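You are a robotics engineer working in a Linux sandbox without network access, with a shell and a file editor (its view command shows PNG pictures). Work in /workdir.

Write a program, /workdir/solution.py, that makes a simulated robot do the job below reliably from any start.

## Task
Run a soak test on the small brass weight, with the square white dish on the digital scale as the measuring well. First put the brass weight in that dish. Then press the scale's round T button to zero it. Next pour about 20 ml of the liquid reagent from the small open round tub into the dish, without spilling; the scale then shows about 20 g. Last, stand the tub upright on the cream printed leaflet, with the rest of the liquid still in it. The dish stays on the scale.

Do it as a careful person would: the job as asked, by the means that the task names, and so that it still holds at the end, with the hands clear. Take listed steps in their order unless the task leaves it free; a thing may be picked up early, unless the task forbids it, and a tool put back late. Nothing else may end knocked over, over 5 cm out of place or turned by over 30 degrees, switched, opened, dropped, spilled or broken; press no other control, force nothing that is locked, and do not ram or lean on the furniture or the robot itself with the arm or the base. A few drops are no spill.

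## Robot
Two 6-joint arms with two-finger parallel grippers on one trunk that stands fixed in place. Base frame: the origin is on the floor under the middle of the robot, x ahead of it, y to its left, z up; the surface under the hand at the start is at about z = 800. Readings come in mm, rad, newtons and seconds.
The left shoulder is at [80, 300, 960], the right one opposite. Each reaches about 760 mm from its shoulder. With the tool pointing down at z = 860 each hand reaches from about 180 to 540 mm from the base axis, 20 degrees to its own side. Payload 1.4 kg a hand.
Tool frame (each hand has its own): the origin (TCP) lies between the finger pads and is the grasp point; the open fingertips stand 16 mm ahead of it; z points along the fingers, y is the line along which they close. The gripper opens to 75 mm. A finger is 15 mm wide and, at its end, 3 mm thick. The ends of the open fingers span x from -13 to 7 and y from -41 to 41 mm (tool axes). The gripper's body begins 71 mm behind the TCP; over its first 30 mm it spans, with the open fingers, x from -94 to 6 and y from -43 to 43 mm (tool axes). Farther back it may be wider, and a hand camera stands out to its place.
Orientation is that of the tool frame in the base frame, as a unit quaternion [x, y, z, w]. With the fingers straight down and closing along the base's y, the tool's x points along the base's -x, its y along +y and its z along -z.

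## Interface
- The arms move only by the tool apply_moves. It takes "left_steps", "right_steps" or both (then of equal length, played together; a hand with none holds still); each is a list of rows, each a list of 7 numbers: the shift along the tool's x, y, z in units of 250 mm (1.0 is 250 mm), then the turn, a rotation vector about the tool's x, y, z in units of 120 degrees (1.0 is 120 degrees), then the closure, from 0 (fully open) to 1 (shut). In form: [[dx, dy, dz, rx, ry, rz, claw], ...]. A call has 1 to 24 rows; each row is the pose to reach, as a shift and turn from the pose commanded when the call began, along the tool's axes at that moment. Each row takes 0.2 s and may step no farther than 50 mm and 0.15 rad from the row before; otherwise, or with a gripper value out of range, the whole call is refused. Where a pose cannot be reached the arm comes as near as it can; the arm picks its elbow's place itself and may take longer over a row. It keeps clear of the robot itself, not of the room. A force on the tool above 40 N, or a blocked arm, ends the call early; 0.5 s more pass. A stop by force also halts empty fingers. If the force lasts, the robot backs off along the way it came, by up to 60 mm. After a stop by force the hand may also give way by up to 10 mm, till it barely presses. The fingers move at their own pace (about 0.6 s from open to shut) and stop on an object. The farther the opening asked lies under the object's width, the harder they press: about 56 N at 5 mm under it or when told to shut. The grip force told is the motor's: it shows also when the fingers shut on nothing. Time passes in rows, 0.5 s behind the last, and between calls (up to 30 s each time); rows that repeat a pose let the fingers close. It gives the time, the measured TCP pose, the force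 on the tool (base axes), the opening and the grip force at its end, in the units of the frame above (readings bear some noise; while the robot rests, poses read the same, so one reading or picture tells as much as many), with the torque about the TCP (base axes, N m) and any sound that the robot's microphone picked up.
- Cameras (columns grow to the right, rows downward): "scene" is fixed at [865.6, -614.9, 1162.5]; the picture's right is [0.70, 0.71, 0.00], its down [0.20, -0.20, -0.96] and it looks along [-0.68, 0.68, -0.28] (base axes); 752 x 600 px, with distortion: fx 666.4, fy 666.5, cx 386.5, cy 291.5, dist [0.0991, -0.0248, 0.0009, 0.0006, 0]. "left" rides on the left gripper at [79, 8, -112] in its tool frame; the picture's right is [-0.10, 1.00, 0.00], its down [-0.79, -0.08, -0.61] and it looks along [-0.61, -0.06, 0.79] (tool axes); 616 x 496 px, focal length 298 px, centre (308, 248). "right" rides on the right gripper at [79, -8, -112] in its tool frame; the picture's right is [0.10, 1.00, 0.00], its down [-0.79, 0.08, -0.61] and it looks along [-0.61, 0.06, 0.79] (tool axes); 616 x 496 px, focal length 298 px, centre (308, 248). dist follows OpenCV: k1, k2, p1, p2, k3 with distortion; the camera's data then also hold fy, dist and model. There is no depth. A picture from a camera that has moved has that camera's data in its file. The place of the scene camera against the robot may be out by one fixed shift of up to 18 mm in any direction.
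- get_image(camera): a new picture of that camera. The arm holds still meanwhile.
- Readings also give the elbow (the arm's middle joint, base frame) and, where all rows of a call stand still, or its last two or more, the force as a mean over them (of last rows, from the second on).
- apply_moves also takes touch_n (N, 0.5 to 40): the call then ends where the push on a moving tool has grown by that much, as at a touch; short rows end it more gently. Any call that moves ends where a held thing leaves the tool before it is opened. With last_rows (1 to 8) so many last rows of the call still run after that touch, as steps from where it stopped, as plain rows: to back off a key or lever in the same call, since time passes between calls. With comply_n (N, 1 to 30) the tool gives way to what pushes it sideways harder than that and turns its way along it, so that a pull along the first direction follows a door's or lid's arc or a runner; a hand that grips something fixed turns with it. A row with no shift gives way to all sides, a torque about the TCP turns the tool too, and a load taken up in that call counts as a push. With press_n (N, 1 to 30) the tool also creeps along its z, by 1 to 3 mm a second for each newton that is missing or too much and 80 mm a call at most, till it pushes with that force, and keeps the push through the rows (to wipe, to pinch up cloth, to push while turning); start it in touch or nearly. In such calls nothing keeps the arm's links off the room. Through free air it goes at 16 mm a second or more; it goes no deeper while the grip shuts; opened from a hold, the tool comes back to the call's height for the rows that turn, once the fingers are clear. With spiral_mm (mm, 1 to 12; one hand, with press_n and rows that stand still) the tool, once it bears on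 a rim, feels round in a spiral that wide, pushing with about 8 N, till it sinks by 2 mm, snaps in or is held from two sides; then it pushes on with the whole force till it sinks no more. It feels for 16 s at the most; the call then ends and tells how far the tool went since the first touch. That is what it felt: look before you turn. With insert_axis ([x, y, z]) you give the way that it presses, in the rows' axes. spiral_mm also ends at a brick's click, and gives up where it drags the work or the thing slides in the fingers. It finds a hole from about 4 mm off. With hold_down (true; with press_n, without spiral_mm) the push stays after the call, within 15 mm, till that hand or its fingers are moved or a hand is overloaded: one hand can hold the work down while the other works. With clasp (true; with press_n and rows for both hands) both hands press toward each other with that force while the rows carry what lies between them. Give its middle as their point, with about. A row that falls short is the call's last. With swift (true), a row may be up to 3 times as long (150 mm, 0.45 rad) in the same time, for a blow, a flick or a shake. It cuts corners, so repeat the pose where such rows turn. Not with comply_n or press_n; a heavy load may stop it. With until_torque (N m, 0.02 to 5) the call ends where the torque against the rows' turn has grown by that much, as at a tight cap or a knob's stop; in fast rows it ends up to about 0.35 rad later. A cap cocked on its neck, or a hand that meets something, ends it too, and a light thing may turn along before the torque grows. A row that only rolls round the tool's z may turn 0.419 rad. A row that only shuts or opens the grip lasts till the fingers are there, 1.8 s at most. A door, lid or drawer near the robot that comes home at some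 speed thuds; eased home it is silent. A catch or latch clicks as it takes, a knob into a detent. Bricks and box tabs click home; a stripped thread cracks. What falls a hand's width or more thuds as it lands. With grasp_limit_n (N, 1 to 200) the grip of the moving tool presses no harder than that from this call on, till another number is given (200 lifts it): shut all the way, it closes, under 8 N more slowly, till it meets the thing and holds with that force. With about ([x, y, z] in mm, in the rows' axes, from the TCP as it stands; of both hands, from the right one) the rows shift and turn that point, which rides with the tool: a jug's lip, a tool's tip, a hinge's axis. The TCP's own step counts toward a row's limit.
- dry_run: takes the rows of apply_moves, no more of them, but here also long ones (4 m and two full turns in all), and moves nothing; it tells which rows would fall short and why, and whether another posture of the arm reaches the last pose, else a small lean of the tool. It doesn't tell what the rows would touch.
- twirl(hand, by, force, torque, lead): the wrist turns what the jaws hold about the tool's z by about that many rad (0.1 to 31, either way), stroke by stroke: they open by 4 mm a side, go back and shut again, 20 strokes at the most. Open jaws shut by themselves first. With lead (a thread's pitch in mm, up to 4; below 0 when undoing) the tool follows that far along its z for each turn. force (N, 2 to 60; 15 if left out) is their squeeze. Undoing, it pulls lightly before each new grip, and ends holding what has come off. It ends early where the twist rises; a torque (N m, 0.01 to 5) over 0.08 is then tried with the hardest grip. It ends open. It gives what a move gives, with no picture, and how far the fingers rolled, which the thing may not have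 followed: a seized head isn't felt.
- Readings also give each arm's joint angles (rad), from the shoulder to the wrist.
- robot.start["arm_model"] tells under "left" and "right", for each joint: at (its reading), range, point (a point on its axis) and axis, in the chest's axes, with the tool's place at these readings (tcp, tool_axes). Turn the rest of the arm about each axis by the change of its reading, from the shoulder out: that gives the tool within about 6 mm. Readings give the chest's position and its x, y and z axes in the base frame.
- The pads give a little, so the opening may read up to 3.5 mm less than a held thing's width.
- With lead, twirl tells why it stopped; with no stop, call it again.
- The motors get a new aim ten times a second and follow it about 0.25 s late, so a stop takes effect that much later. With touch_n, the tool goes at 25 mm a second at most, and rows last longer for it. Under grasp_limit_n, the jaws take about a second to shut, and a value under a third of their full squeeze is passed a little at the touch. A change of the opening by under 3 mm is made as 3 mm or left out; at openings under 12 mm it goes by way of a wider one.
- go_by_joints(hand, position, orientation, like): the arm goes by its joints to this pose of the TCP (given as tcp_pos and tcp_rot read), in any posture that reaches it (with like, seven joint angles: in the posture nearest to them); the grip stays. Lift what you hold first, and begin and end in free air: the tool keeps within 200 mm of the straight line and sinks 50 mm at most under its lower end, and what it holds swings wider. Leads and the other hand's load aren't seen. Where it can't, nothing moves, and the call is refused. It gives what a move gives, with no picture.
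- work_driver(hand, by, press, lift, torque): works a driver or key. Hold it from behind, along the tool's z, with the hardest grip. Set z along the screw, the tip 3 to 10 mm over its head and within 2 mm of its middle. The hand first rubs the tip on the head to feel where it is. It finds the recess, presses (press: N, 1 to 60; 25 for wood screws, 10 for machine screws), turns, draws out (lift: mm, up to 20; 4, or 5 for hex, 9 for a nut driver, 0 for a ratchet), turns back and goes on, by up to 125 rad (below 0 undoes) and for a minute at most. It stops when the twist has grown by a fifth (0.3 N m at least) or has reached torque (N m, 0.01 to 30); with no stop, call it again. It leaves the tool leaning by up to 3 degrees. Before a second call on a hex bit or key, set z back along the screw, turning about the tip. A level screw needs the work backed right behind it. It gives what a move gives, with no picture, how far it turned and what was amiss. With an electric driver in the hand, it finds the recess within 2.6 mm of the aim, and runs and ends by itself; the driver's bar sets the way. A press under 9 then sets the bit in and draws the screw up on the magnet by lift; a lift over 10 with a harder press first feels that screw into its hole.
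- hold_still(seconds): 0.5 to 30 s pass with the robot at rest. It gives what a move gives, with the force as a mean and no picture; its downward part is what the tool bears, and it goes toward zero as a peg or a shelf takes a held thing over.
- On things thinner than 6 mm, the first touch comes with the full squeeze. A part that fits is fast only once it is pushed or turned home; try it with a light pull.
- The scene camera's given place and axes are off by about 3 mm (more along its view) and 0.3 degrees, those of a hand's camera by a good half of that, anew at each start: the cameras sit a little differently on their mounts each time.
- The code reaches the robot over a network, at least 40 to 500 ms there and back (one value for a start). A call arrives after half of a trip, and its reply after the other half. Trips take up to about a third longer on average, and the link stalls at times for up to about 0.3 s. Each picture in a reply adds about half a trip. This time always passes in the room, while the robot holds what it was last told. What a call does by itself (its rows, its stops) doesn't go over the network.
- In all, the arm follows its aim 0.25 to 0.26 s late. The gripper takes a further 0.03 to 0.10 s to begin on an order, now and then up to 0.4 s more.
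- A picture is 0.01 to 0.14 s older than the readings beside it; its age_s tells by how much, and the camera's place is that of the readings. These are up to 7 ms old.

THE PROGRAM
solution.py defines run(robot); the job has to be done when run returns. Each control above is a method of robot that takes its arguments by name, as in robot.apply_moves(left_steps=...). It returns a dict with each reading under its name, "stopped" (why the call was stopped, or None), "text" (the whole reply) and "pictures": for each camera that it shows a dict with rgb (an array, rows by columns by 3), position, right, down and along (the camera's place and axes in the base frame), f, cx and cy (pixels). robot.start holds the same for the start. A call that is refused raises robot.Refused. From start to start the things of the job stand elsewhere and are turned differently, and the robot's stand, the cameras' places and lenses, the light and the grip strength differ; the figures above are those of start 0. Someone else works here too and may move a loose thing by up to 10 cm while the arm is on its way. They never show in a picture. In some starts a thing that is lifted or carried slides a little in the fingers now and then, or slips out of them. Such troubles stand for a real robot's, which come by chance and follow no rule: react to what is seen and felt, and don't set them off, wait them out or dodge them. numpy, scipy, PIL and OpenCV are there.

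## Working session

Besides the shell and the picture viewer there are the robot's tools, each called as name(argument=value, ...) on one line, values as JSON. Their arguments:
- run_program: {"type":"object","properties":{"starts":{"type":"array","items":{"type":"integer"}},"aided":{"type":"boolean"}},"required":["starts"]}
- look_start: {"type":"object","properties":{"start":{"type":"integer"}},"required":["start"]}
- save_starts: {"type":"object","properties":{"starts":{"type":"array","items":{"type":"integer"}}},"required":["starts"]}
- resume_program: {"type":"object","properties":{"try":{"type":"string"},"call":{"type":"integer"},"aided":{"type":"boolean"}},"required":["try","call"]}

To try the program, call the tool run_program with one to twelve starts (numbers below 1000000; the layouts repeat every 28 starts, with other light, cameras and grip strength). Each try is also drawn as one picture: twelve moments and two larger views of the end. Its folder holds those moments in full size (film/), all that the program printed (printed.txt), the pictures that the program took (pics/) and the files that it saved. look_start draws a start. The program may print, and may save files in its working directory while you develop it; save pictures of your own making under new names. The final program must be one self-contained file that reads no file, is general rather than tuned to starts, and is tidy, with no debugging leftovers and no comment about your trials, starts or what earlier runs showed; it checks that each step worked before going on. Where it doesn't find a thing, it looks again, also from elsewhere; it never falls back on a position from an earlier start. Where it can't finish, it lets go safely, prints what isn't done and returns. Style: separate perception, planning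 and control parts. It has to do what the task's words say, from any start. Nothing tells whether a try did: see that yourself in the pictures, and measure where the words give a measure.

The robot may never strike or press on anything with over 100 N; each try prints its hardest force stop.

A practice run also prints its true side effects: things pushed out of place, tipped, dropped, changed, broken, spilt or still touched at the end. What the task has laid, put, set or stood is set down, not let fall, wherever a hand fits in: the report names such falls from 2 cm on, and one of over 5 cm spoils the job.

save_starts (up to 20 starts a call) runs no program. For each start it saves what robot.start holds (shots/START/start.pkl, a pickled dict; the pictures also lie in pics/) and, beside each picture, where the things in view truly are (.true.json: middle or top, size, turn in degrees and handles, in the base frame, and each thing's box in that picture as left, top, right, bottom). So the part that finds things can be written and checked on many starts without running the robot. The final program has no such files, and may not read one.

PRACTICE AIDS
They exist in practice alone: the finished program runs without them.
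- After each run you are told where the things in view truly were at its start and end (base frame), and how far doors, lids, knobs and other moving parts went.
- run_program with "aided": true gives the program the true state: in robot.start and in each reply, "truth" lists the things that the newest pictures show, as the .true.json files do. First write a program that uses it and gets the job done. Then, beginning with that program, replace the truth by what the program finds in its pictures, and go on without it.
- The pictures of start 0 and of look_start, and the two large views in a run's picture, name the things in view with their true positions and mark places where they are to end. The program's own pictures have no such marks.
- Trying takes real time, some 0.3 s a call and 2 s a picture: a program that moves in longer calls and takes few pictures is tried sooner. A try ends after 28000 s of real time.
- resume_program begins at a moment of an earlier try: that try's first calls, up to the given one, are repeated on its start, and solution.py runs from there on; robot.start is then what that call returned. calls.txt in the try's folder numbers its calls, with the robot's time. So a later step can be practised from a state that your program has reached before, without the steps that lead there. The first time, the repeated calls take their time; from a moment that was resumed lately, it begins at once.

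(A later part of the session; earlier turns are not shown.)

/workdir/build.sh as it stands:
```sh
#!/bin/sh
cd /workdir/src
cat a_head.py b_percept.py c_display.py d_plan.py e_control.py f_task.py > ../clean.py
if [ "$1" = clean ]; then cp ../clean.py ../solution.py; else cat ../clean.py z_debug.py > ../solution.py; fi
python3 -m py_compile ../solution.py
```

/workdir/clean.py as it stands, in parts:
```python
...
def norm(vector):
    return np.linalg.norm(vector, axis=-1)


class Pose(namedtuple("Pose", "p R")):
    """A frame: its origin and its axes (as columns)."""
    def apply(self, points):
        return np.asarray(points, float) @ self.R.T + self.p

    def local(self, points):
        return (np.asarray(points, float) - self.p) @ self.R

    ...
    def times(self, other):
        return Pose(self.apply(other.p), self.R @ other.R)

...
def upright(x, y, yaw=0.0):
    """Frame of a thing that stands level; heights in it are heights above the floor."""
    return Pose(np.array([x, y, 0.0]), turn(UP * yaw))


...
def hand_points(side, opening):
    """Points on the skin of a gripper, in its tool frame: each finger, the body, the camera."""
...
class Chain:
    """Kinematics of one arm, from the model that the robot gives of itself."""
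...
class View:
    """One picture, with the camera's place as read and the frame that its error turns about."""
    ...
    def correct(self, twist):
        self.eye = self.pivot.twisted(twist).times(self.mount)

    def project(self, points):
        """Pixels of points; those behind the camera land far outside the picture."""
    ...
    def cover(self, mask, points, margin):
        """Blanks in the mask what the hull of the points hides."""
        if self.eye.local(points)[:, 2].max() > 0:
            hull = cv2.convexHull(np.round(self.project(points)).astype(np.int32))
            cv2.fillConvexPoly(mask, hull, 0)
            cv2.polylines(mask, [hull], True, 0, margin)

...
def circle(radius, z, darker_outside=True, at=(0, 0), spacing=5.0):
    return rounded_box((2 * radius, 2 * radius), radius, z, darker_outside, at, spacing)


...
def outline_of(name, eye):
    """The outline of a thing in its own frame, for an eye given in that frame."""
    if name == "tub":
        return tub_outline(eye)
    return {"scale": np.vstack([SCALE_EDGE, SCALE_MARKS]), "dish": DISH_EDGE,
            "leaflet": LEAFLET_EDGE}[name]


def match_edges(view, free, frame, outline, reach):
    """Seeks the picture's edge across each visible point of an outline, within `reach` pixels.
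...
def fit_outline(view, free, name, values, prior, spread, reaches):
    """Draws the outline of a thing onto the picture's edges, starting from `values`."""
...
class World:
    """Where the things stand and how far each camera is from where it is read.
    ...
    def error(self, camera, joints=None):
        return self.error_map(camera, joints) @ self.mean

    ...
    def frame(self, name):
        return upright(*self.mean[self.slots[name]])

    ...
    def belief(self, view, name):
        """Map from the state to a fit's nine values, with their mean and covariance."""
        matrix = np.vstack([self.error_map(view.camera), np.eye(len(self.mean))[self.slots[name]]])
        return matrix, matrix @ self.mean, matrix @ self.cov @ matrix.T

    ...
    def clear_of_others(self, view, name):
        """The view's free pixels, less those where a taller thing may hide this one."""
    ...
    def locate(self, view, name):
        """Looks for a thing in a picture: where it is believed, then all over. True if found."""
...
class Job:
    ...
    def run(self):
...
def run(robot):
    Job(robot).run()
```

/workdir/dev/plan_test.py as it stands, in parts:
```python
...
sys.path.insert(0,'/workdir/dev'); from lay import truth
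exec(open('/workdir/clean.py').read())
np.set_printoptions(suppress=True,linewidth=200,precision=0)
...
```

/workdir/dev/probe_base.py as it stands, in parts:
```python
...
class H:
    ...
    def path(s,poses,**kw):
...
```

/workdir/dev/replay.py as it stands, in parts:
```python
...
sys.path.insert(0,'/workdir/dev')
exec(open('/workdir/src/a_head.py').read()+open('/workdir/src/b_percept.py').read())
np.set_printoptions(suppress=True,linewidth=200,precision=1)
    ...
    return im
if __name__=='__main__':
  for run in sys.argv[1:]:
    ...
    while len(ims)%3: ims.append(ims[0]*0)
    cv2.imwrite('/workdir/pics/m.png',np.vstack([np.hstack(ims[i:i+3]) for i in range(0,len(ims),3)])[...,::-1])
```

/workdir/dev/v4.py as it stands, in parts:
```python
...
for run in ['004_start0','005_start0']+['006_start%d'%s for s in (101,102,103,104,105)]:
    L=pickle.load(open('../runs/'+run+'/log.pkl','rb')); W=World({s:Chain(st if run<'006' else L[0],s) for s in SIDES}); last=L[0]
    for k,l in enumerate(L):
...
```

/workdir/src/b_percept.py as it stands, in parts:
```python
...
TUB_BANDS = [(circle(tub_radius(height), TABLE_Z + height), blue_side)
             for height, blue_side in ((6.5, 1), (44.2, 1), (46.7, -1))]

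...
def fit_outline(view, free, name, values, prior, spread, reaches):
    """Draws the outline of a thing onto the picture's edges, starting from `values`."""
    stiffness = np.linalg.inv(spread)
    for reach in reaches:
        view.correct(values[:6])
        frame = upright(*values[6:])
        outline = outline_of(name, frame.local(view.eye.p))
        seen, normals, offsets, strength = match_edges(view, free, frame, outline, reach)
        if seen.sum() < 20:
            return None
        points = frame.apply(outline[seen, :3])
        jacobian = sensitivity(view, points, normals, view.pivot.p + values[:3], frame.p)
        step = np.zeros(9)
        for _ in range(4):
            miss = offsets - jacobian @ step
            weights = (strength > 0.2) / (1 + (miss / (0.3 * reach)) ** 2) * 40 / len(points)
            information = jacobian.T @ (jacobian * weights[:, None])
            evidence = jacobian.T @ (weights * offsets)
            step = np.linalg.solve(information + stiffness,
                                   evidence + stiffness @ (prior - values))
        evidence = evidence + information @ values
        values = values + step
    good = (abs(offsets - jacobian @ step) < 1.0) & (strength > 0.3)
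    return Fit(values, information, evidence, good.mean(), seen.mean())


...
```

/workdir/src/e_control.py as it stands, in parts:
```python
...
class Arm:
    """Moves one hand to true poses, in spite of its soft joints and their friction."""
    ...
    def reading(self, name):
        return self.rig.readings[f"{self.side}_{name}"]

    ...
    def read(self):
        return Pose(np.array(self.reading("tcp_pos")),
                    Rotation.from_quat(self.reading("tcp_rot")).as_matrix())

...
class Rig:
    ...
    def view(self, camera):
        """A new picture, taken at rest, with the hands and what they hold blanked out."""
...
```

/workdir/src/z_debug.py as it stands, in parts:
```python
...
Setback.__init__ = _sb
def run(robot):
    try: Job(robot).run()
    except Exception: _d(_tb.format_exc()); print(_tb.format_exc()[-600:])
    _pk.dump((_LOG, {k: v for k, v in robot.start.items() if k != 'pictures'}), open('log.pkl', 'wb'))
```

View /workdir/runs/008_start112/film.png

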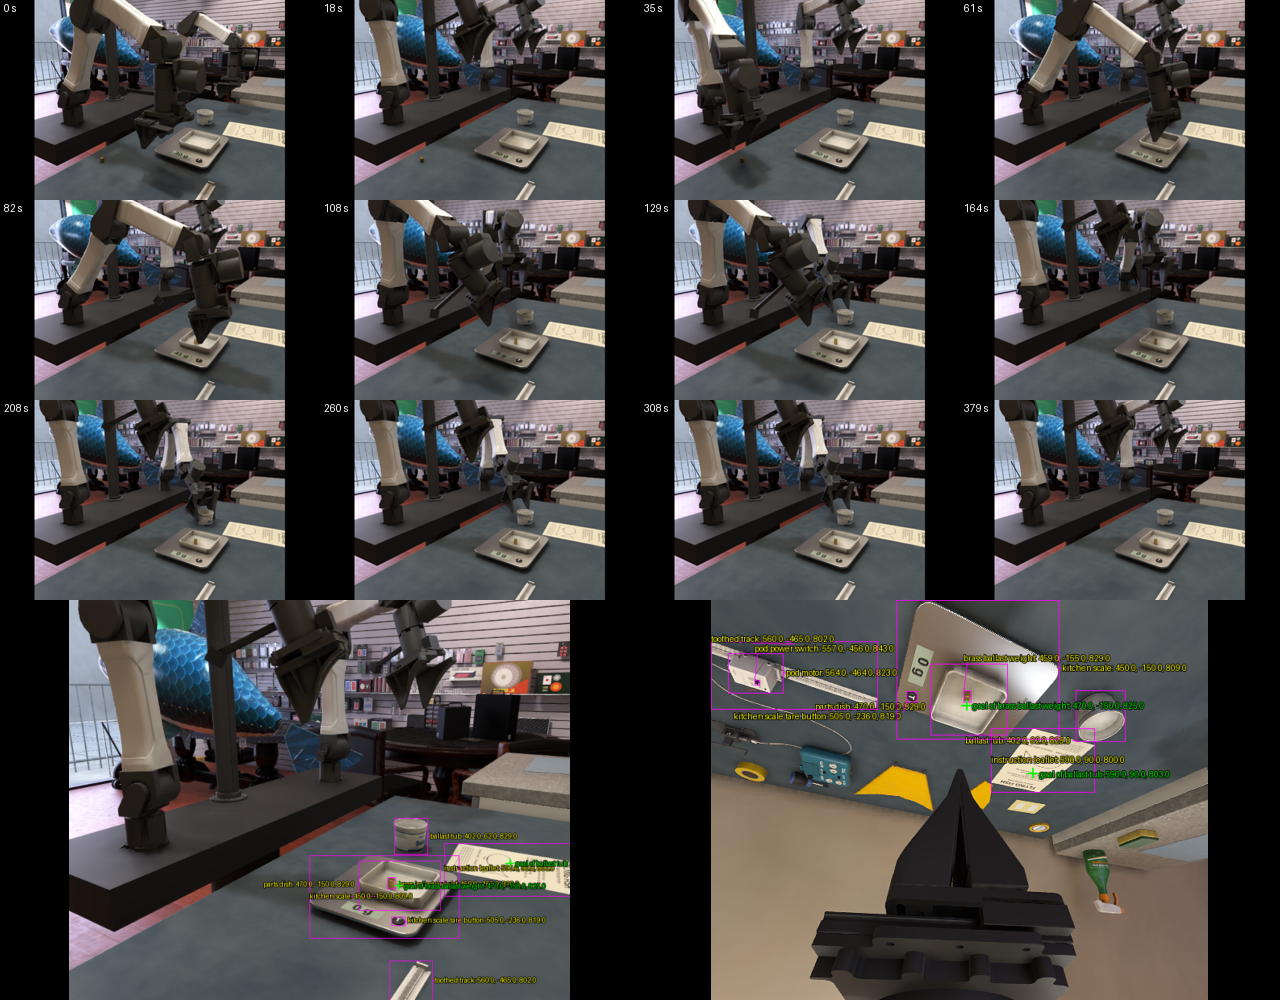

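```bash
cd /workdir; cat > dev/lg.py <<'EOF'
import sys, pickle, glob; sys.path.insert(0,'/workdir')
import importlib.util, numpy as np, cv2
spec=importlib.util.spec_from_file_location('clean','/workdir/clean.py'); S=importlib.util.module_from_spec(spec); spec.loader.exec_module(S)
np.set_printoptions(suppress=True, linewidth=200, precision=2)
def load(run):
    if not run.startswith('/'): run=sorted(glob.glob('/workdir/runs/*%s*'%run))[-1]
    return pickle.load(open(run+'/log.pkl','rb'))
def restore(entry, start):
    _,cam,rd,wd,png,free,pivot,mount,focal,centre,lens=entry[:11]
    w=S.World({s:S.Chain(start,s) for s in S.SIDES}); ch=w.chains
    w.__dict__.update(wd); w.chains=ch; w.mean=w.mean.copy(); w.cov=w.cov.copy(); w.known=set(w.known)
    pivot=S.Pose(*pivot); eye=pivot.times(S.Pose(*mount))
    pic=dict(rgb=cv2.imdecode(png,1),position=eye.p,right=eye.R[:,0],down=eye.R[:,1],along=eye.R[:,2],f=focal[0],fy=focal[1],cx=centre[0]+.5,cy=centre[1]+.5,dist=lens)
    v=S.View(cam,pic,pivot); v.free=cv2.imdecode(free,0); v.bare=v.free.copy()
    if cam!='scene':
        v.correct(np.zeros(6)); v.bare=np.ones_like(v.free)
        for part in S.hand_points(cam,rd[cam+'_width'])[:3]: v.cover(v.bare,pivot.apply(part),5)
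    v.correct(w.error(cam))
    return w,v,rd
def overlay(w,v,names=('scale','dish','leaflet','tub'),k=2,mask=True,extra=()):
    im=v.rgb.copy()
    if mask: im[v.free==0]=im[v.free==0]*0.7+np.array([40,0,0])
    im=cv2.resize(im,None,fx=k,fy=k,interpolation=cv2.INTER_CUBIC)
    pts=list(extra)
    for n in names:
        if n in w.known:
            f=w.frame(n); pts.append(f.apply(S.outline_of(n,f.local(v.eye.p))[:,:3]))
    for P in pts:
        for p in v.project(P):
            if abs(p).max()<5000: cv2.circle(im,tuple(np.round((p+.5)*k-.5).astype(int).tolist()),1,(255,0,0),-1)
    return im
def save(ims,cols,name='/workdir/pics/m.png',width=None):
    h=max(i.shape[0] for i in ims); w=max(i.shape[1] for i in ims)
    rows=-(-len(ims)//cols); out=np.zeros((rows*h,cols*w,3),np.uint8)
    for n,i in enumerate(ims):
        if i.ndim==2: i=np.dstack([i]*3)
        out[n//cols*h:n//cols*h+i.shape[0],n%cols*w:n%cols*w+i.shape[1]]=i
    if width and out.shape[1]>width: out=cv2.resize(out,None,fx=width/out.shape[1],fy=width/out.shape[1],interpolation=cv2.INTER_AREA)
    cv2.imwrite(name,out[...,::-1])
if __name__=='__main__':
    log,start=load(sys.argv[1]); ims=[]
    for i in map(int,sys.argv[2:]):
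        w,v,rd=restore(log[i],start); im=overlay(w,v)
        cv2.putText(im,str(i),(5,30),0,1,(0,255,0),2); ims.append(im)
    save(ims,min(len(ims),2 if len(ims)<5 else 3),width=1500)
EOF
python3 dev/lg.py 008_start112 20 21 22 9
```

```text
(no output)
```

View /workdir/pics/m.png

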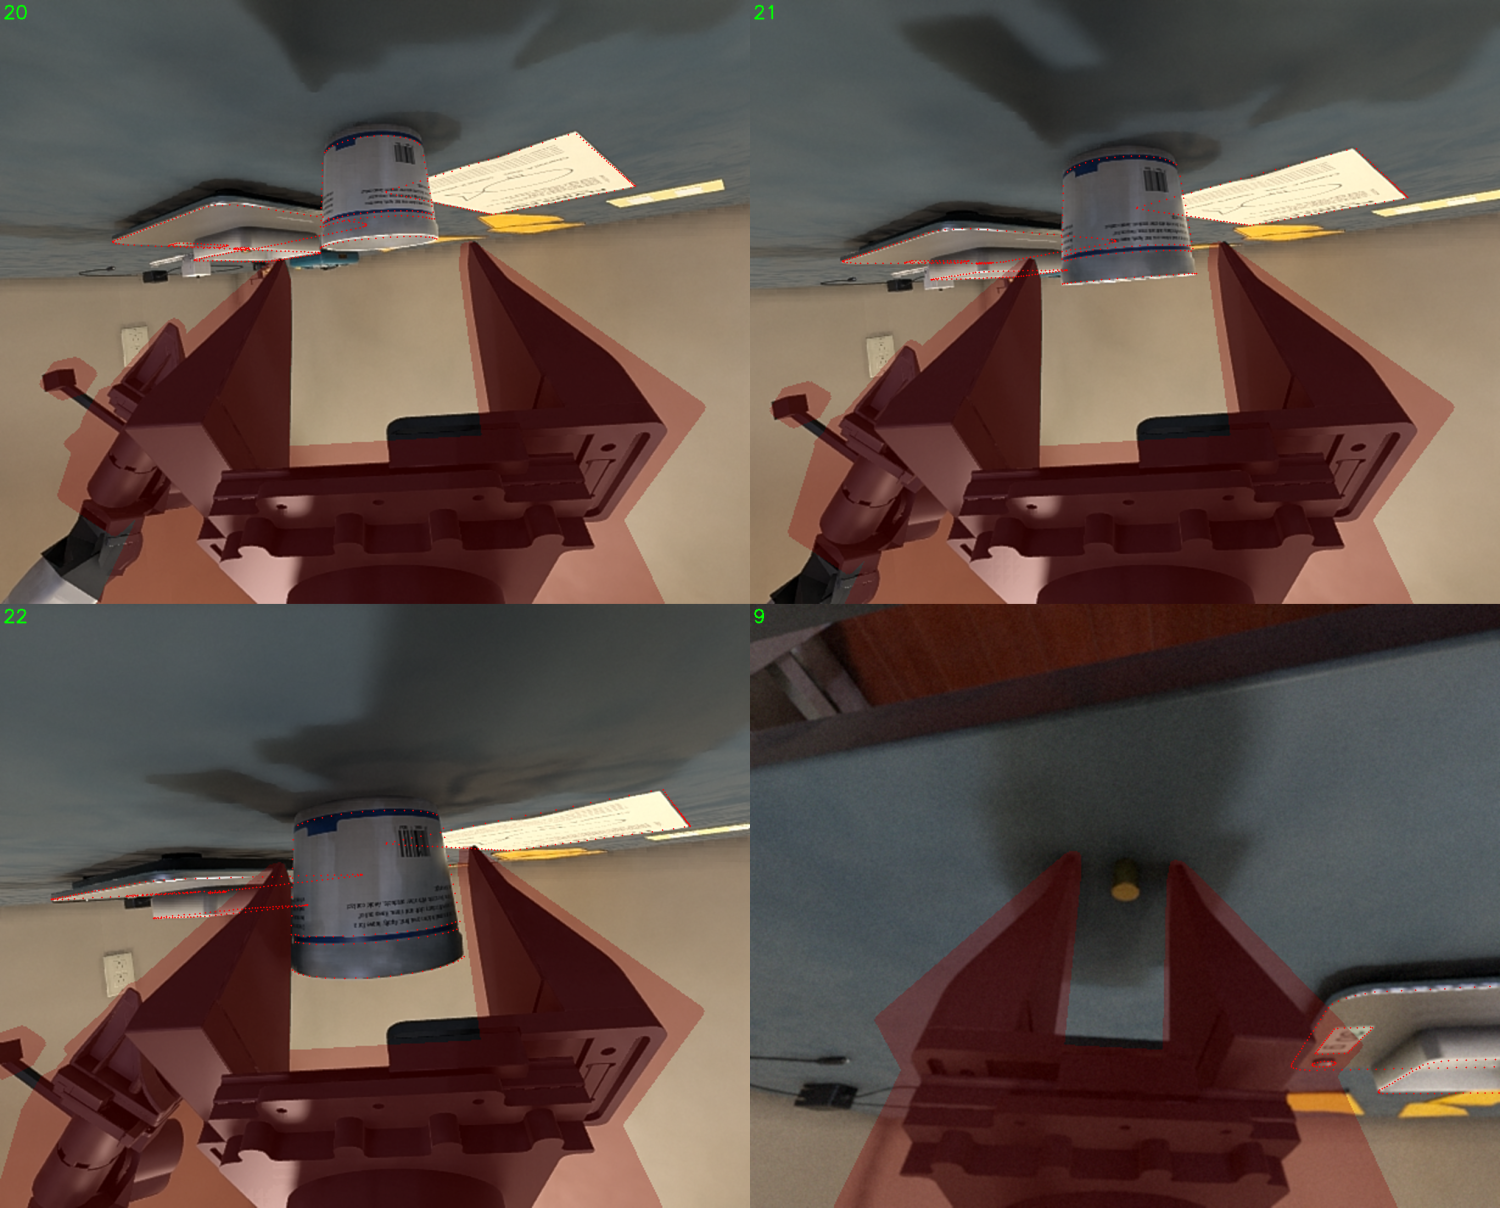

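```bash
cd /workdir; cat > dev/t1.py <<'EOF'
from lg import *
log,start=load('008_start112'); ims=[]
for i in (21,22):
    w,v,rd=restore(log[i],start)
    for n in ('scale','leaflet'): w.locate(v,n)
    free=w.clear_of_others(v,'tub'); _,prior,spread=w.belief(v,'tub')
    fit=S.fit_outline(v,free,'tub',prior,prior,spread,(4,3,2,2)); print(fit.share,fit.seen,fit.values-prior)
    v.correct(fit.values[:6]); fr=S.upright(*fit.values[6:]); ol=S.outline_of('tub',fr.local(v.eye.p))
    seen,nor,off,st=S.match_edges(v,free,fr,ol,4)
    o=ol[seen]
    for z in np.unique(o[:,2].round(1)):
        m=o[:,2].round(1)==z; print(z-800,off[m].round(1),st[m].round(1))
    c=v.project(fr.apply([0,0,830])).astype(int)
    im=cv2.resize(v.rgb,None,fx=4,fy=4,interpolation=cv2.INTER_CUBIC)
    for p in v.project(fr.apply(o[:,:3])): cv2.circle(im,tuple(np.round((p+.5)*4-.5).astype(int).tolist()),2,(255,0,0),-1)
    ims.append(im[c[1]*4-360:c[1]*4+380,c[0]*4-380:c[0]*4+380])
save(ims,2)
EOF
cd dev; python3 t1.py
```

```text
0.7181818181818181 1.0 [-0.09  0.    0.14  0.    0.    0.   -0.    0.02 -0.03]
6.5 [-0.7 -1.2 -1.4 -1.4 -1.5 -1.7 -1.5 -1.5 -1.6 -1.6 -1.6 -1.5 -1.6 -1.5 -1.4 -1.4 -1.1 -0.9 -0.6] [1.7 2.3 2.3 2.2 2.4 2.3 2.4 2.6 2.4 2.2 2.2 2.2 2.2 2.1 2.  1.9 1.8 1.7 1.4]
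10.0 [-0.2 -0.5] [0.4 0.8]
13.5 [-0.1 -0.3] [0.4 0.4]
17.0 [ 0.  -0.5] [0.3 0.3]
20.5 [-0.8 -0.5] [2.9 0.5]
24.0 [-1.1 -0.2] [2.4 2.2]
27.5 [-1.  -0.1] [2. 4.]
31.0 [-0.1  0. ] [1.7 1.6]
34.5 [-0.1 -1.7] [2.  0.7]
38.0 [-0.1 -0.4] [1.7 0.8]
41.5 [-0.2 -0.5] [1.7 2.5]
44.200000000000045 [1.2 0.6 0.6 0.8 0.9 1.  1.  0.8 0.6 1.  0.9 1.  0.8 1.  0.4 0.2 0.2 0.2 0.5 0.9 1.  1. ] [1.4 2.1 2.7 2.9 3.3 3.4 3.4 3.3 3.6 3.4 3.3 2.9 2.8 2.9 2.8 2.8 2.9 2.9 2.7 2.8 2.5 2.2]
45.0 [-2.2 -0.3] [1.  0.6]
46.700000000000045 [0.1 0.9 1.  1.  0.9 0.9 1.  1.1 1.3 1.  1.1 1.  1.1 1.  0.9 1.  1.  0.9 0.8 0.7 0.7 0.6] [0.6 1.2 2.  2.3 2.3 2.3 2.4 2.3 2.4 2.6 2.5 2.6 2.2 2.4 2.4 2.6 2.7 2.5 2.1 1.8 1.5 1.2]
57.0 [-0.4 -0.4 -0.2 -0.1 -0.1 -0.1  0.4  0.1  0.3  0.1 -0.   0.2  0.4 -0.   0.4 -0.   0.3 -0.   0.4  0.1  0.1 -0.  -0.1 -0.2 -0.2] [1.  1.5 2.4 3.5 4.1 3.3 2.4 3.3 3.2 3.6 2.1 2.5 2.8 3.3 3.4 3.3 3.4 3.2 3.6 4.  3.5 2.9 1.7 0.9 0.5]
0.5102040816326531 0.9245283018867925 [-0.01  0.17  0.16  0.    0.   -0.   -0.04 -0.02 -0.02]
6.5 [-1.9 -2.1 -2.  -2.2 -2.  -2.3 -2.3 -2.3 -1.9 -1.9 -1.9 -1.8 -1.8 -1.6 -1.5 -1.4 -1.2 -0.6  0.3] [1.8 2.1 2.4 2.4 2.3 2.5 2.5 2.5 2.8 2.4 2.2 2.1 2.3 2.3 2.1 1.9 1.7 1.4 0.9]
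10.0 [ 0.2 -2.2] [1.6 0.6]
13.5 [ 0.1 -2. ] [4.6 0.7]
17.0 [-0.5 -2.1] [2.2 2.8]
20.5 [-1.6  2.5] [1.2 1.7]
24.0 [-1.] [0.9]
27.5 [0.1] [1.9]
31.0 [0.1] [3.3]
34.5 [-0.1] [3.8]
38.0 [-0.1] [4.1]
41.5 [-0.2] [4.3]
44.200000000000045 [ 0.4  0.6  0.7  0.8  0.8  0.8  0.8  1.   1.   1.   0.7  0.6  0.9 -0.3 -0.5 -0.8 -0.8 -0.3  0.4 -0.  -0.4] [0.3 1.3 2.  2.7 2.7 2.3 2.5 3.2 3.4 3.4 2.7 2.2 1.8 2.4 3.5 3.5 3.2 2.7 2.8 1.8 0.6]
45.0 [-0.3] [4.4]
46.700000000000045 [1.9 1.5 1.6 1.6 1.7 1.6 1.7 1.8 1.9 1.8 1.7 1.8 1.9 1.9 1.7 1.7 2.1 2.2 2.2 2.4 3.2] [0.8 1.  1.7 2.2 2.1 1.8 1.9 2.5 2.6 2.8 2.6 1.  0.7 1.7 2.5 2.7 2.6 2.5 2.  1.3 0.7]
57.0 [-0.7 -0.6 -0.4 -0.2 -0.2  0.   0.2  0.2  0.3  0.2  0.4  0.2  0.5 -0.  -0.1 -0.2 -0.5 -0.2 -0.6 -1.1 -1.5 -2.4] [4.6 5.4 5.6 5.2 4.7 4.7 4.1 3.6 3.3 2.9 2.9 2.6 2.3 1.4 1.9 2.  2.1 2.4 2.7 3.9 4.  3. ]
```

View /workdir/pics/m.png

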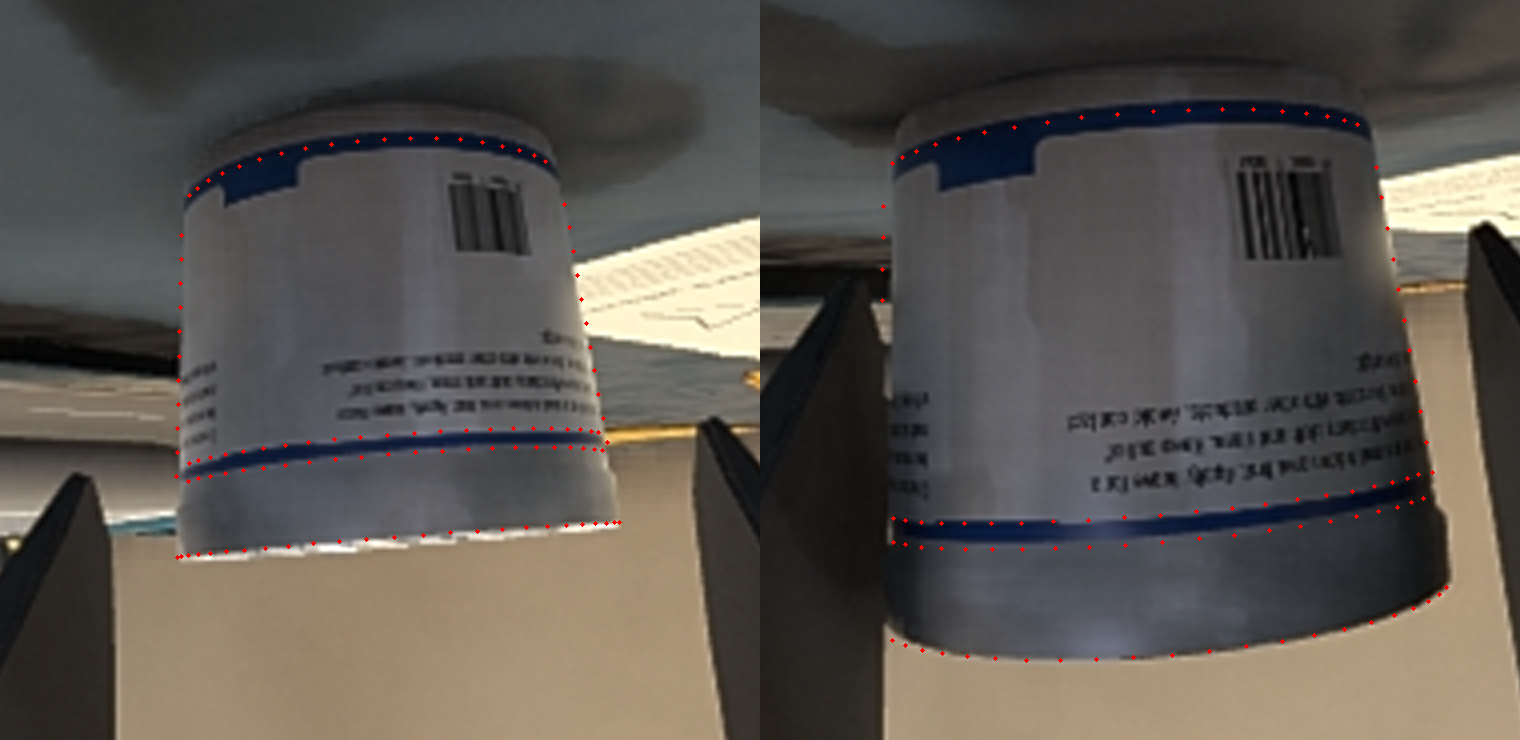

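```bash
cd /workdir; python3 - <<'EOF'
import re
p='src/b_percept.py'; s=open(p).read()
s=s.replace("((6.5, 1), (44.2, 1), (46.7, -1))","((5.8, 1), (44.4, 1), (46.3, -1))")
s=s.replace("""    good = (abs(offsets - jacobian @ step) < 1.0) & (strength > 0.3)
""","""    tolerance = np.maximum(1.0, 0.6 * view.focal[0] / norm(points - view.eye.p))
    good = (abs(offsets - jacobian @ step) < tolerance) & (strength > 0.3)
""")
open(p,'w').write(s)
p='src/z_debug.py'; s=open(p).read()
s=s.replace("def run(robot):","""_MV = []
_snd = Arm.send
def _snd2(s, aims, **k):
    b = (tuple(s.aim), tuple(s.read), s.joints); r = _snd(s, aims, **k)
    _MV.append((s.side, b, [tuple(a) for a in aims], k, r, tuple(s.read), s.joints, s.reading('force'), len(s.load), s.rig.readings['clock'])); return r
Arm.send = _snd2
def run(robot):""")
s+="    _pk.dump(_MV, open('moves.pkl', 'wb'))\n"
open(p,'w').write(s)
EOF
./build.sh; cd dev; python3 t1.py | grep -v '^[1-5]'
```

```text
0.9537037037037037 1.0 [-0.13 -0.    0.12  0.    0.    0.    0.01  0.02 -0.03]
0.9484536082474226 0.9238095238095239 [-0.34  0.19  0.22  0.    0.   -0.   -0.03  0.01 -0.06]
```

run_program(starts=[112])

```text
start 112: the program ran to its end; ended at 340 s after 247 calls; force stops 0; side effects: none; picture: runs/009_start112/film.png
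truly, at the start (base frame, mm): brass ballast weight middle [263.0, -362.0, 807.0], turned 31.0 degrees; parts dish middle [470.0, -150.0, 829.0], turned 0.0 degrees; kitchen scale tare button middle [505.0, -236.0, 819.0], slid to -0.0 (shut 0.0, open 2.0); ballast tub middle [402.0, 62.0, 829.0], turned 85.0 degrees; instruction leaflet middle [590.0, 90.0, 800.0], its own corners [[478.0, 154.0, 800.0], [493.0, 4.0, 800.0], [702.0, 26.0, 800.0], [687.0, 176.0, 800.0]], 100% lying open; kitchen scale middle [450.0, -150.0, 809.0], turned 0.0 degrees; pod motor middle [564.0, -464.0, 823.0], turned 0.0 degrees; toothed track middle [560.0, -465.0, 802.0], slid to -0.0 (shut -130.0, open 140.0); tail lead middle [684.0, -446.0, 804.0]; sponge middle [690.0, 560.0, 876.0]; release card middle [780.0, 200.0, 800.0], turned 8.0 degrees; sticky tab middle [783.0, 178.0, 801.0], turned 8.0 degrees; rocker arm middle [760.0, -560.0, 840.0], turned to -0.0 degrees (shut 0.0, open 35.0)
truly, at the end (base frame, mm): brass ballast weight middle [458.0, -153.0, 829.0], turned 67.0 degrees; parts dish middle [470.0, -150.0, 829.0], turned 0.0 degrees; kitchen scale tare button middle [505.0, -236.0, 819.0], slid to -0.0 (shut 0.0, open 2.0); ballast tub middle [584.0, 92.0, 829.0], turned 98.0 degrees; instruction leaflet middle [590.0, 90.0, 800.0], its own corners [[478.0, 154.0, 800.0], [494.0, 4.0, 800.0], [702.0, 26.0, 800.0], [687.0, 175.0, 800.0]], 100% lying open; kitchen scale middle [450.0, -150.0, 809.0], turned 0.0 degrees; pod motor middle [564.0, -464.0, 823.0], turned 0.0 degrees; toothed track middle [560.0, -465.0, 802.0], slid to -0.0 (shut -130.0, open 140.0)
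truly, parts that move: kitchen scale tare button slides from 0 (shut) to 2 (open) mm: -0 at the start, -0 to 2 on the way, -0 at the end; toothed track slides from -130 (shut) to 140 (open) mm: -0 at the start, -0 to -0 on the way, -0 at the end; rocker arm turns from 0 (shut) to 35 (open) degrees: -0 at the start, -0 to -0 on the way, -0 at the end; tail left key slides from 0 (shut) to 2 (open) mm: -0 at the start, -0 to -0 on the way, -0 at the end; tail right key slides from 0 (shut) to 2 (open) mm: -0 at the start, -0 to -0 on the way, -0 at the end; channel switch slides from 0 (shut) to 8 (open) mm: 8 at the start, 8 to 8 on the way, 8 at the end; climb key slides from 0 (shut) to 2 (open) mm: -0 at the start, -0 to -0 on the way, -0 at the end; remote power switch slides from 0 (shut) to 8 (open) mm: 0 at the start, 0 to 0 on the way, 0 at the end
Done; the scale shows 20 g.
```

```bash
cd /workdir; awk '/pour \(/{f=1} f' runs/009_start112/debug.txt | grep -v -e 'view ' -e 'saw right scale' | cut -c1-150
```

```text
   pour (array([ 470.1, -139.1]), np.float64(-47.4861132862174), -70.0)
127.5 move left [343.7 104.1 878.4] left [-1.5 -0.6 -0.7] [ 0.2 -0.4  0. ] w 74.9 q3 2.67 F [2.1, -1.8, 0.2]
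   saw left scale 0.95/0.43 [ 452.1 -149.2] err [ 1.1 -1.6  3.1] [ 1.6 -1.6  0.1]
   saw left leaflet 0.97/0.84 [591.6  89.6] err [ 0.8 -1.9  2.5] [ 1.5 -1.4  0.2]
   saw left tub 0.97/1.00 [404.2  62.5] err [ 0.8 -1.8  2.7] [ 1.5 -1.4  0.2]
131.5 move left [344.2 104.  878.4] left [0.4 0.1 2.2] [-0.2  0.2 -0.4] w 74.9 q3 2.69 F [-1.5, 4.2, 1.4]
132.9 move left [344.2 104.  878.4] left [-0.9  0.3 -1.4] [ 0.1  0.1 -0.1] w 74.9 q3 2.68 F [0.9, -2.6, -2.3]
134.1 move left [344.2 104.  878.4] left [-0.6 -0.4 -1.2] [0.2 0.2 0.1] w 74.9 q3 2.68 F [0.9, -2.4, 0.4]
136.3 move left [367.8  87.7 858.4] left [1.5 0.5 2. ] [-0.1 -0.4 -0.2] w 74.9 q3 2.61 F [-1.6, 2.0, 1.4]
   saw left scale 0.79/0.43 [ 451.7 -149. ] err [ 1.5 -1.3  2.8] [ 1.5 -1.4  0.4]
   saw left leaflet 0.95/0.82 [591.7  89.6] err [ 1.4 -1.1  2.6] [ 1.5 -1.3  0.4]
   saw left tub 0.95/1.00 [404.2  62.5] err [ 1.3 -1.   2.7] [ 1.5 -1.3  0.4]
143.7 move left [367.7  87.7 858.4] left [-1.9  0.7 -2.1] [0.1 0.1 0.2] w 74.9 q3 2.60 F [0.5, -0.7, -3.2]
145.1 move left [367.7  87.7 858.4] left [ 1.6 -0.5  1. ] [-0.1 -0.1 -0.1] w 74.9 q3 2.62 F [4.4, -2.2, -0.4]
146.6 move left [367.7  87.7 858.4] left [-1.8  1.5 -2.4] [ 0.6  0.2 -0.2] w 74.9 q3 2.61 F [-0.5, -0.8, -1.5]
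148.0 move left [367.7  87.7 858.4] left [ 1.9 -2.7  2.5] [-0.4 -0.4  0. ] w 74.9 q3 2.62 F [2.4, -2.2, 0.6]
150.8 move left [401.4  64.4 829.7] left [-1.3 -0.2  0.1] [-0.5 -0.  -0.3] w 74.9 q3 2.47 F [-1.8, 3.0, 2.1]
   saw left scale 0.88/0.39 [ 451.7 -149. ] err [ 1.4 -0.7  2.3] [ 1.7 -1.2  0.5]
   saw left leaflet 0.92/0.76 [591.8  89.7] err [ 1.4 -1.2  2.3] [ 1.6 -1.3  0.4]
   saw left tub 0.96/0.92 [404.1  62.6] err [ 1.  -1.   2.6] [ 1.7 -1.3  0.4]
   grip 63.8 15.9
   hold [-0.6  0.1 31.2] [ 0.6 -0.2 -0.4]
   hold [-0.  -2.  31.2] [ 0.4  0.1 -0.4]
164.0 move left [403.7  62.9 856.2] left [ 4.9 -4.4  9.1] [-1.1 -1.7 -0.2] w 63.8 q3 2.45 F [0.4, -0.5, -3.7]
   hold [ 0.2 -2.2 31.1] [ 0.4  0.3 -0.4]
   pour (array([ 470.4, -139.1]), np.float64(-47.46103076812008), -70.0)
173.4 move right [ 397.3 -297.1  953.7] left [-1.1  1.3  0.5] [ 0.1 -0.3 -0. ] w 0.0 q3 1.91 F [-3.0, 1.8, -1.3]
   saw right dish 0.91/0.93 [ 471.7 -148.8] err [0.8 1.3 1. ] [-0.  -0.1 -1.4]
   read right 0 1.60
176.3 move right [ 379.3 -274.8  953.7] left [-0.1 -0.7 -1. ] [-0.   0.2 -0.1] w 0.0 q3 2.14 F [2.5, -0.8, 0.8]
   saw right dish 0.99/1.00 [ 471.7 -148.8] err [1.8 1.  2. ] [ 0.4 -0.3 -1.6]
   read right 0 1.90
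179.0 move left [399.2  67.1 878.1] left [ 1.2 -1.4  2.5] [-0.1 -0.2  0.1] w 63.8 q3 2.41 F [-0.8, -0.4, -4.1]
184.6 move left [ 484.4 -111.   887.1] left [ 2.   1.  -4.5] [0.1 0.3 0.1] w 63.8 q3 1.54 F [-6.3, 6.0, -0.2]
   hold [-0.1 -2.  31. ] [ 0.5  0.2 -0.4]
   saw right dish 0.85/0.84 [ 471.7 -148.8] err [1.9 1.  2.1] [ 0.4 -0.3 -1.6]
   pour (array([ 470.4, -139. ]), np.float64(-47.45940751166181), -70.0)
187.1 move left [ 484.3 -110.6  887. ] left [-2.1  0.9 -3.5] [0.3 0.4 0.1] w 63.8 q3 1.53 F [-1.2, -0.3, -0.2]
188.6 move left [ 484.3 -110.6  887. ] left [-0.3 -2.   3.7] [-0.3 -0.  -0.3] w 63.8 q3 1.55 F [-0.7, -0.8, 0.8]
190.1 move left [ 484.3 -110.6  887. ] left [ 0.9 -0.5  1.7] [-0.3 -0.5  0.1] w 63.8 q3 1.54 F [-0.7, 0.3, -0.5]
   TILT 0.0 0
192.3 move left [ 485.8 -107.6  890.2] left [-2.8 -1.6 -3. ] [ 0.6  0.  -0.1] w 63.8 q3 1.49 F [-1.5, 3.1, -1.8]
   read right 0 1.97
   TILT 8.0 0
196.8 move left [ 487.  -105.3  892.8] left [-1.1  1.8 -9.7] [ 0.8  0.6 -0.1] w 63.8 q3 1.42 F [-2.4, 4.3, -1.2]
   read right 0 1.86
   TILT 16.0 0
200.4 move left [ 487.4 -104.6  893.6] left [ 0.9 -0.1  0.2] [-0.  -0.1 -0. ] w 63.8 q3 1.41 F [-4.2, 5.6, -1.3]
   read right 0 1.93
   TILT 19.0 0
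204.1 move left [ 487.7 -104.   894.3] left [-0.4  0.6 -1. ] [ 0.1  0.1 -0. ] w 63.8 q3 1.39 F [-1.4, 2.0, -0.1]
   read right 0 1.87
   TILT 22.0 0
207.8 move left [ 488.  -103.4  894.9] left [ 0.5 -0.1  0.9] [ 0.2 -0.1  0.2] w 63.8 q3 1.37 F [-3.8, 5.4, -1.1]
   read right 0 1.90
   TILT 25.0 0
211.7 move left [ 488.2 -103.   895.4] left [-1.2 -0.4  0.1] [0.4 0.  0.1] w 63.8 q3 1.35 F [-3.2, 5.6, -1.2]
   read right 0 2.03
   TILT 28.0 0
215.4 move left [ 488.4 -102.7  895.7] left [ 0.6  0.4 -1. ] [-0.3  0.1 -0.3] w 63.8 q3 1.32 F [-3.9, 6.2, -1.4]
   read right 0 1.98
   TILT 31.0 0
219.0 move left [ 488.5 -102.5  896. ] left [-0.4  0.2  0.5] [-0.  -0.1  0. ] w 63.8 q3 1.30 F [-3.7, 6.2, -1.2]
   read right 0 1.95
   TILT 34.0 0
222.7 move left [ 488.6 -102.3  896.1] left [-0.2 -0.6 -0.2] [ 0.1 -0.  -0. ] w 63.8 q3 1.29 F [-0.8, 2.0, -0.9]
   read right 0 2.07
   TILT 37.0 0
226.5 move left [ 488.6 -102.3  896.2] left [0.6 0.2 0. ] [ 0.2 -0.3  0.1] w 63.8 q3 1.27 F [-3.4, 6.2, -0.6]
   read right 0 1.94
   TILT 40.0 0
230.2 move left [ 488.6 -102.4  896.1] left [-0.3  0.4  0.6] [ 0.1  0.1 -0.1] w 63.8 q3 1.25 F [-3.0, 5.1, -0.7]
   read right 0 1.86
   TILT 43.0 0
234.1 move left [ 488.5 -102.5  895.9] left [-0.6  0.7 -0.8] [-0.2  0.2 -0. ] w 63.8 q3 1.22 F [-7.1, 10.6, -1.4]
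   read right 0 1.92
   TILT 46.0 0
237.8 move left [ 488.3 -102.8  895.6] left [ 0.1 -1.   0.4] [ 0.  -0.4  0.3] w 63.8 q3 1.21 F [-5.4, 8.6, -0.5]
   read right 0 1.87
   TILT 49.0 0
241.6 move left [ 488.2 -103.2  895.2] left [ 1.2 -0.7  2.3] [-0.1 -0.1  0.1] w 63.8 q3 1.20 F [-2.7, 5.2, -1.2]
   read right 4 1.49
   read right 7 1.90
   read right 8 1.38
   read right 9 1.65
   read right 9 1.57
   TILT 52.0 9
256.8 move left [ 487.9 -103.6  894.7] left [-1.2  0.5 -1.8] [ 0.1  0.  -0.1] w 63.8 q3 1.16 F [-3.6, 8.7, -1.3]
   read right 13 1.56
   read right 14 1.56
   read right 15 1.35
   read right 16 1.35
   read right 16 1.25
   TILT 55.0 16
271.4 move left [ 487.8 -103.8  894.6] left [-0.2 -1.7  1.5] [ 0.  -0.1 -0.3] w 63.8 q3 1.17 F [0.1, 0.5, 0.9]
   read right 17 1.65
   read right 18 1.44
   read right 18 1.33
   TILT 56.2 18
280.8 move left [ 487.7 -104.   894.7] left [-0.8  1.1 -1.2] [0.2 0.2 0.2] w 63.8 q3 1.16 F [-1.3, 3.3, -0.6]
   read right 19 1.48
   read right 20 1.55
288.3 move left [ 488.6 -102.3  896.1] left [ 0.6 -3.4  9. ] [-1.4 -0.5 -0.4] w 63.8 q3 1.28 F [4.4, -5.2, -1.9]
290.8 move left [ 487.1 -105.1  893. ] left [-0.1 -1.4  2.6] [-0.5 -0.2 -0.3] w 63.8 q3 1.42 F [3.3, -4.0, -1.9]
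292.9 move left [ 484.3 -110.6  887. ] left [ 1.1 -1.   4.9] [-0.3 -0.   0. ] w 63.8 q3 1.55 F [4.5, -4.7, -1.8]
   read right 20 1.72
299.4 move left [590.8  88.  881. ] left [ 1.9 -0.5 -0.3] [ 0.  -0.3 -0.1] w 63.8 q3 1.67 F [-2.3, 0.1, -1.8]
301.2 move left [590.8  88.  866. ] left [-2.4  0.2 -3. ] [-0.2  0.6 -0. ] w 63.8 q3 1.67 F [1.4, -0.8, 1.3]
   saw left leaflet 1.00/0.46 [591.6  90.3] err [-1.2 -3.9  0.1] [ 1.6 -0.8  0.2]
   hold [-0.5 -2.  31.2] [ 0.4  0.5 -0.4]
315.5 move left [590.4  88.6 845.2] left [-0.4  1.8 -2. ] [ 0.3 -0.   0.4] w 63.8 q3 1.69 F [-0.7, 0.5, 2.1]
   saw left leaflet 1.00/0.47 [591.6  90.3] err [-1.3 -3.8  0.1] [ 1.7 -0.9  0.3]
   hold [-0.4 -2.2 31. ] [ 0.2  0.6 -0.4]
317.8 move left [590.4  88.4 841. ] left [-0.4 -0.7 -0.1] [ 0.2  0.  -0.3] w 63.8 q3 1.70 F [0.1, 0.1, 2.0]
   stop stopped in row 4 (left hand): the force on the tool changed by as much as was asked; the c [585.4  90.1 832.4] [2.3, -1.3, -0.8]
   lower (np.float64(9.989762973693928), 4) left 1.3 [2.3, -1.3, -0.8]
324.1 move left [525.8 114.8 886.1] left [0.5 0.2 2.2] [0. 0. 0.] w 74.9 q3 2.00 F [4.4, -0.7, -1.5]
326.3 move left [550.6  97.5 925. ] left [ 1.5 -2.9 -8.6] [ 0.3  0.8 -0.7] w 74.9 q3 1.19 F [-5.4, 2.8, -1.2]
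   saw left leaflet 1.00/0.55 [591.7  90.3] err [-0.2 -1.9  0.7] [ 1.9 -1.  -0.3]
   saw left tub 0.73/1.00 [585.3  92. ] err [-0.2 -1.8  0.6] [ 1.9 -1.1 -0.3]
336.2 move right [ 335.8 -210.5 1090. ] left [-0.1  0.4  1.5] [-0.2 -0.7 -0.1] w 0.0 q3 1.43 F [-3.4, -2.5, -4.5]
339.4 move left [ 335.8  210.3 1090. ] left [ 5.  -1.   6.4] [-0.2 -0.7  0.2] w 74.9 q3 1.48 F [-0.8, 0.2, -2.7]
```

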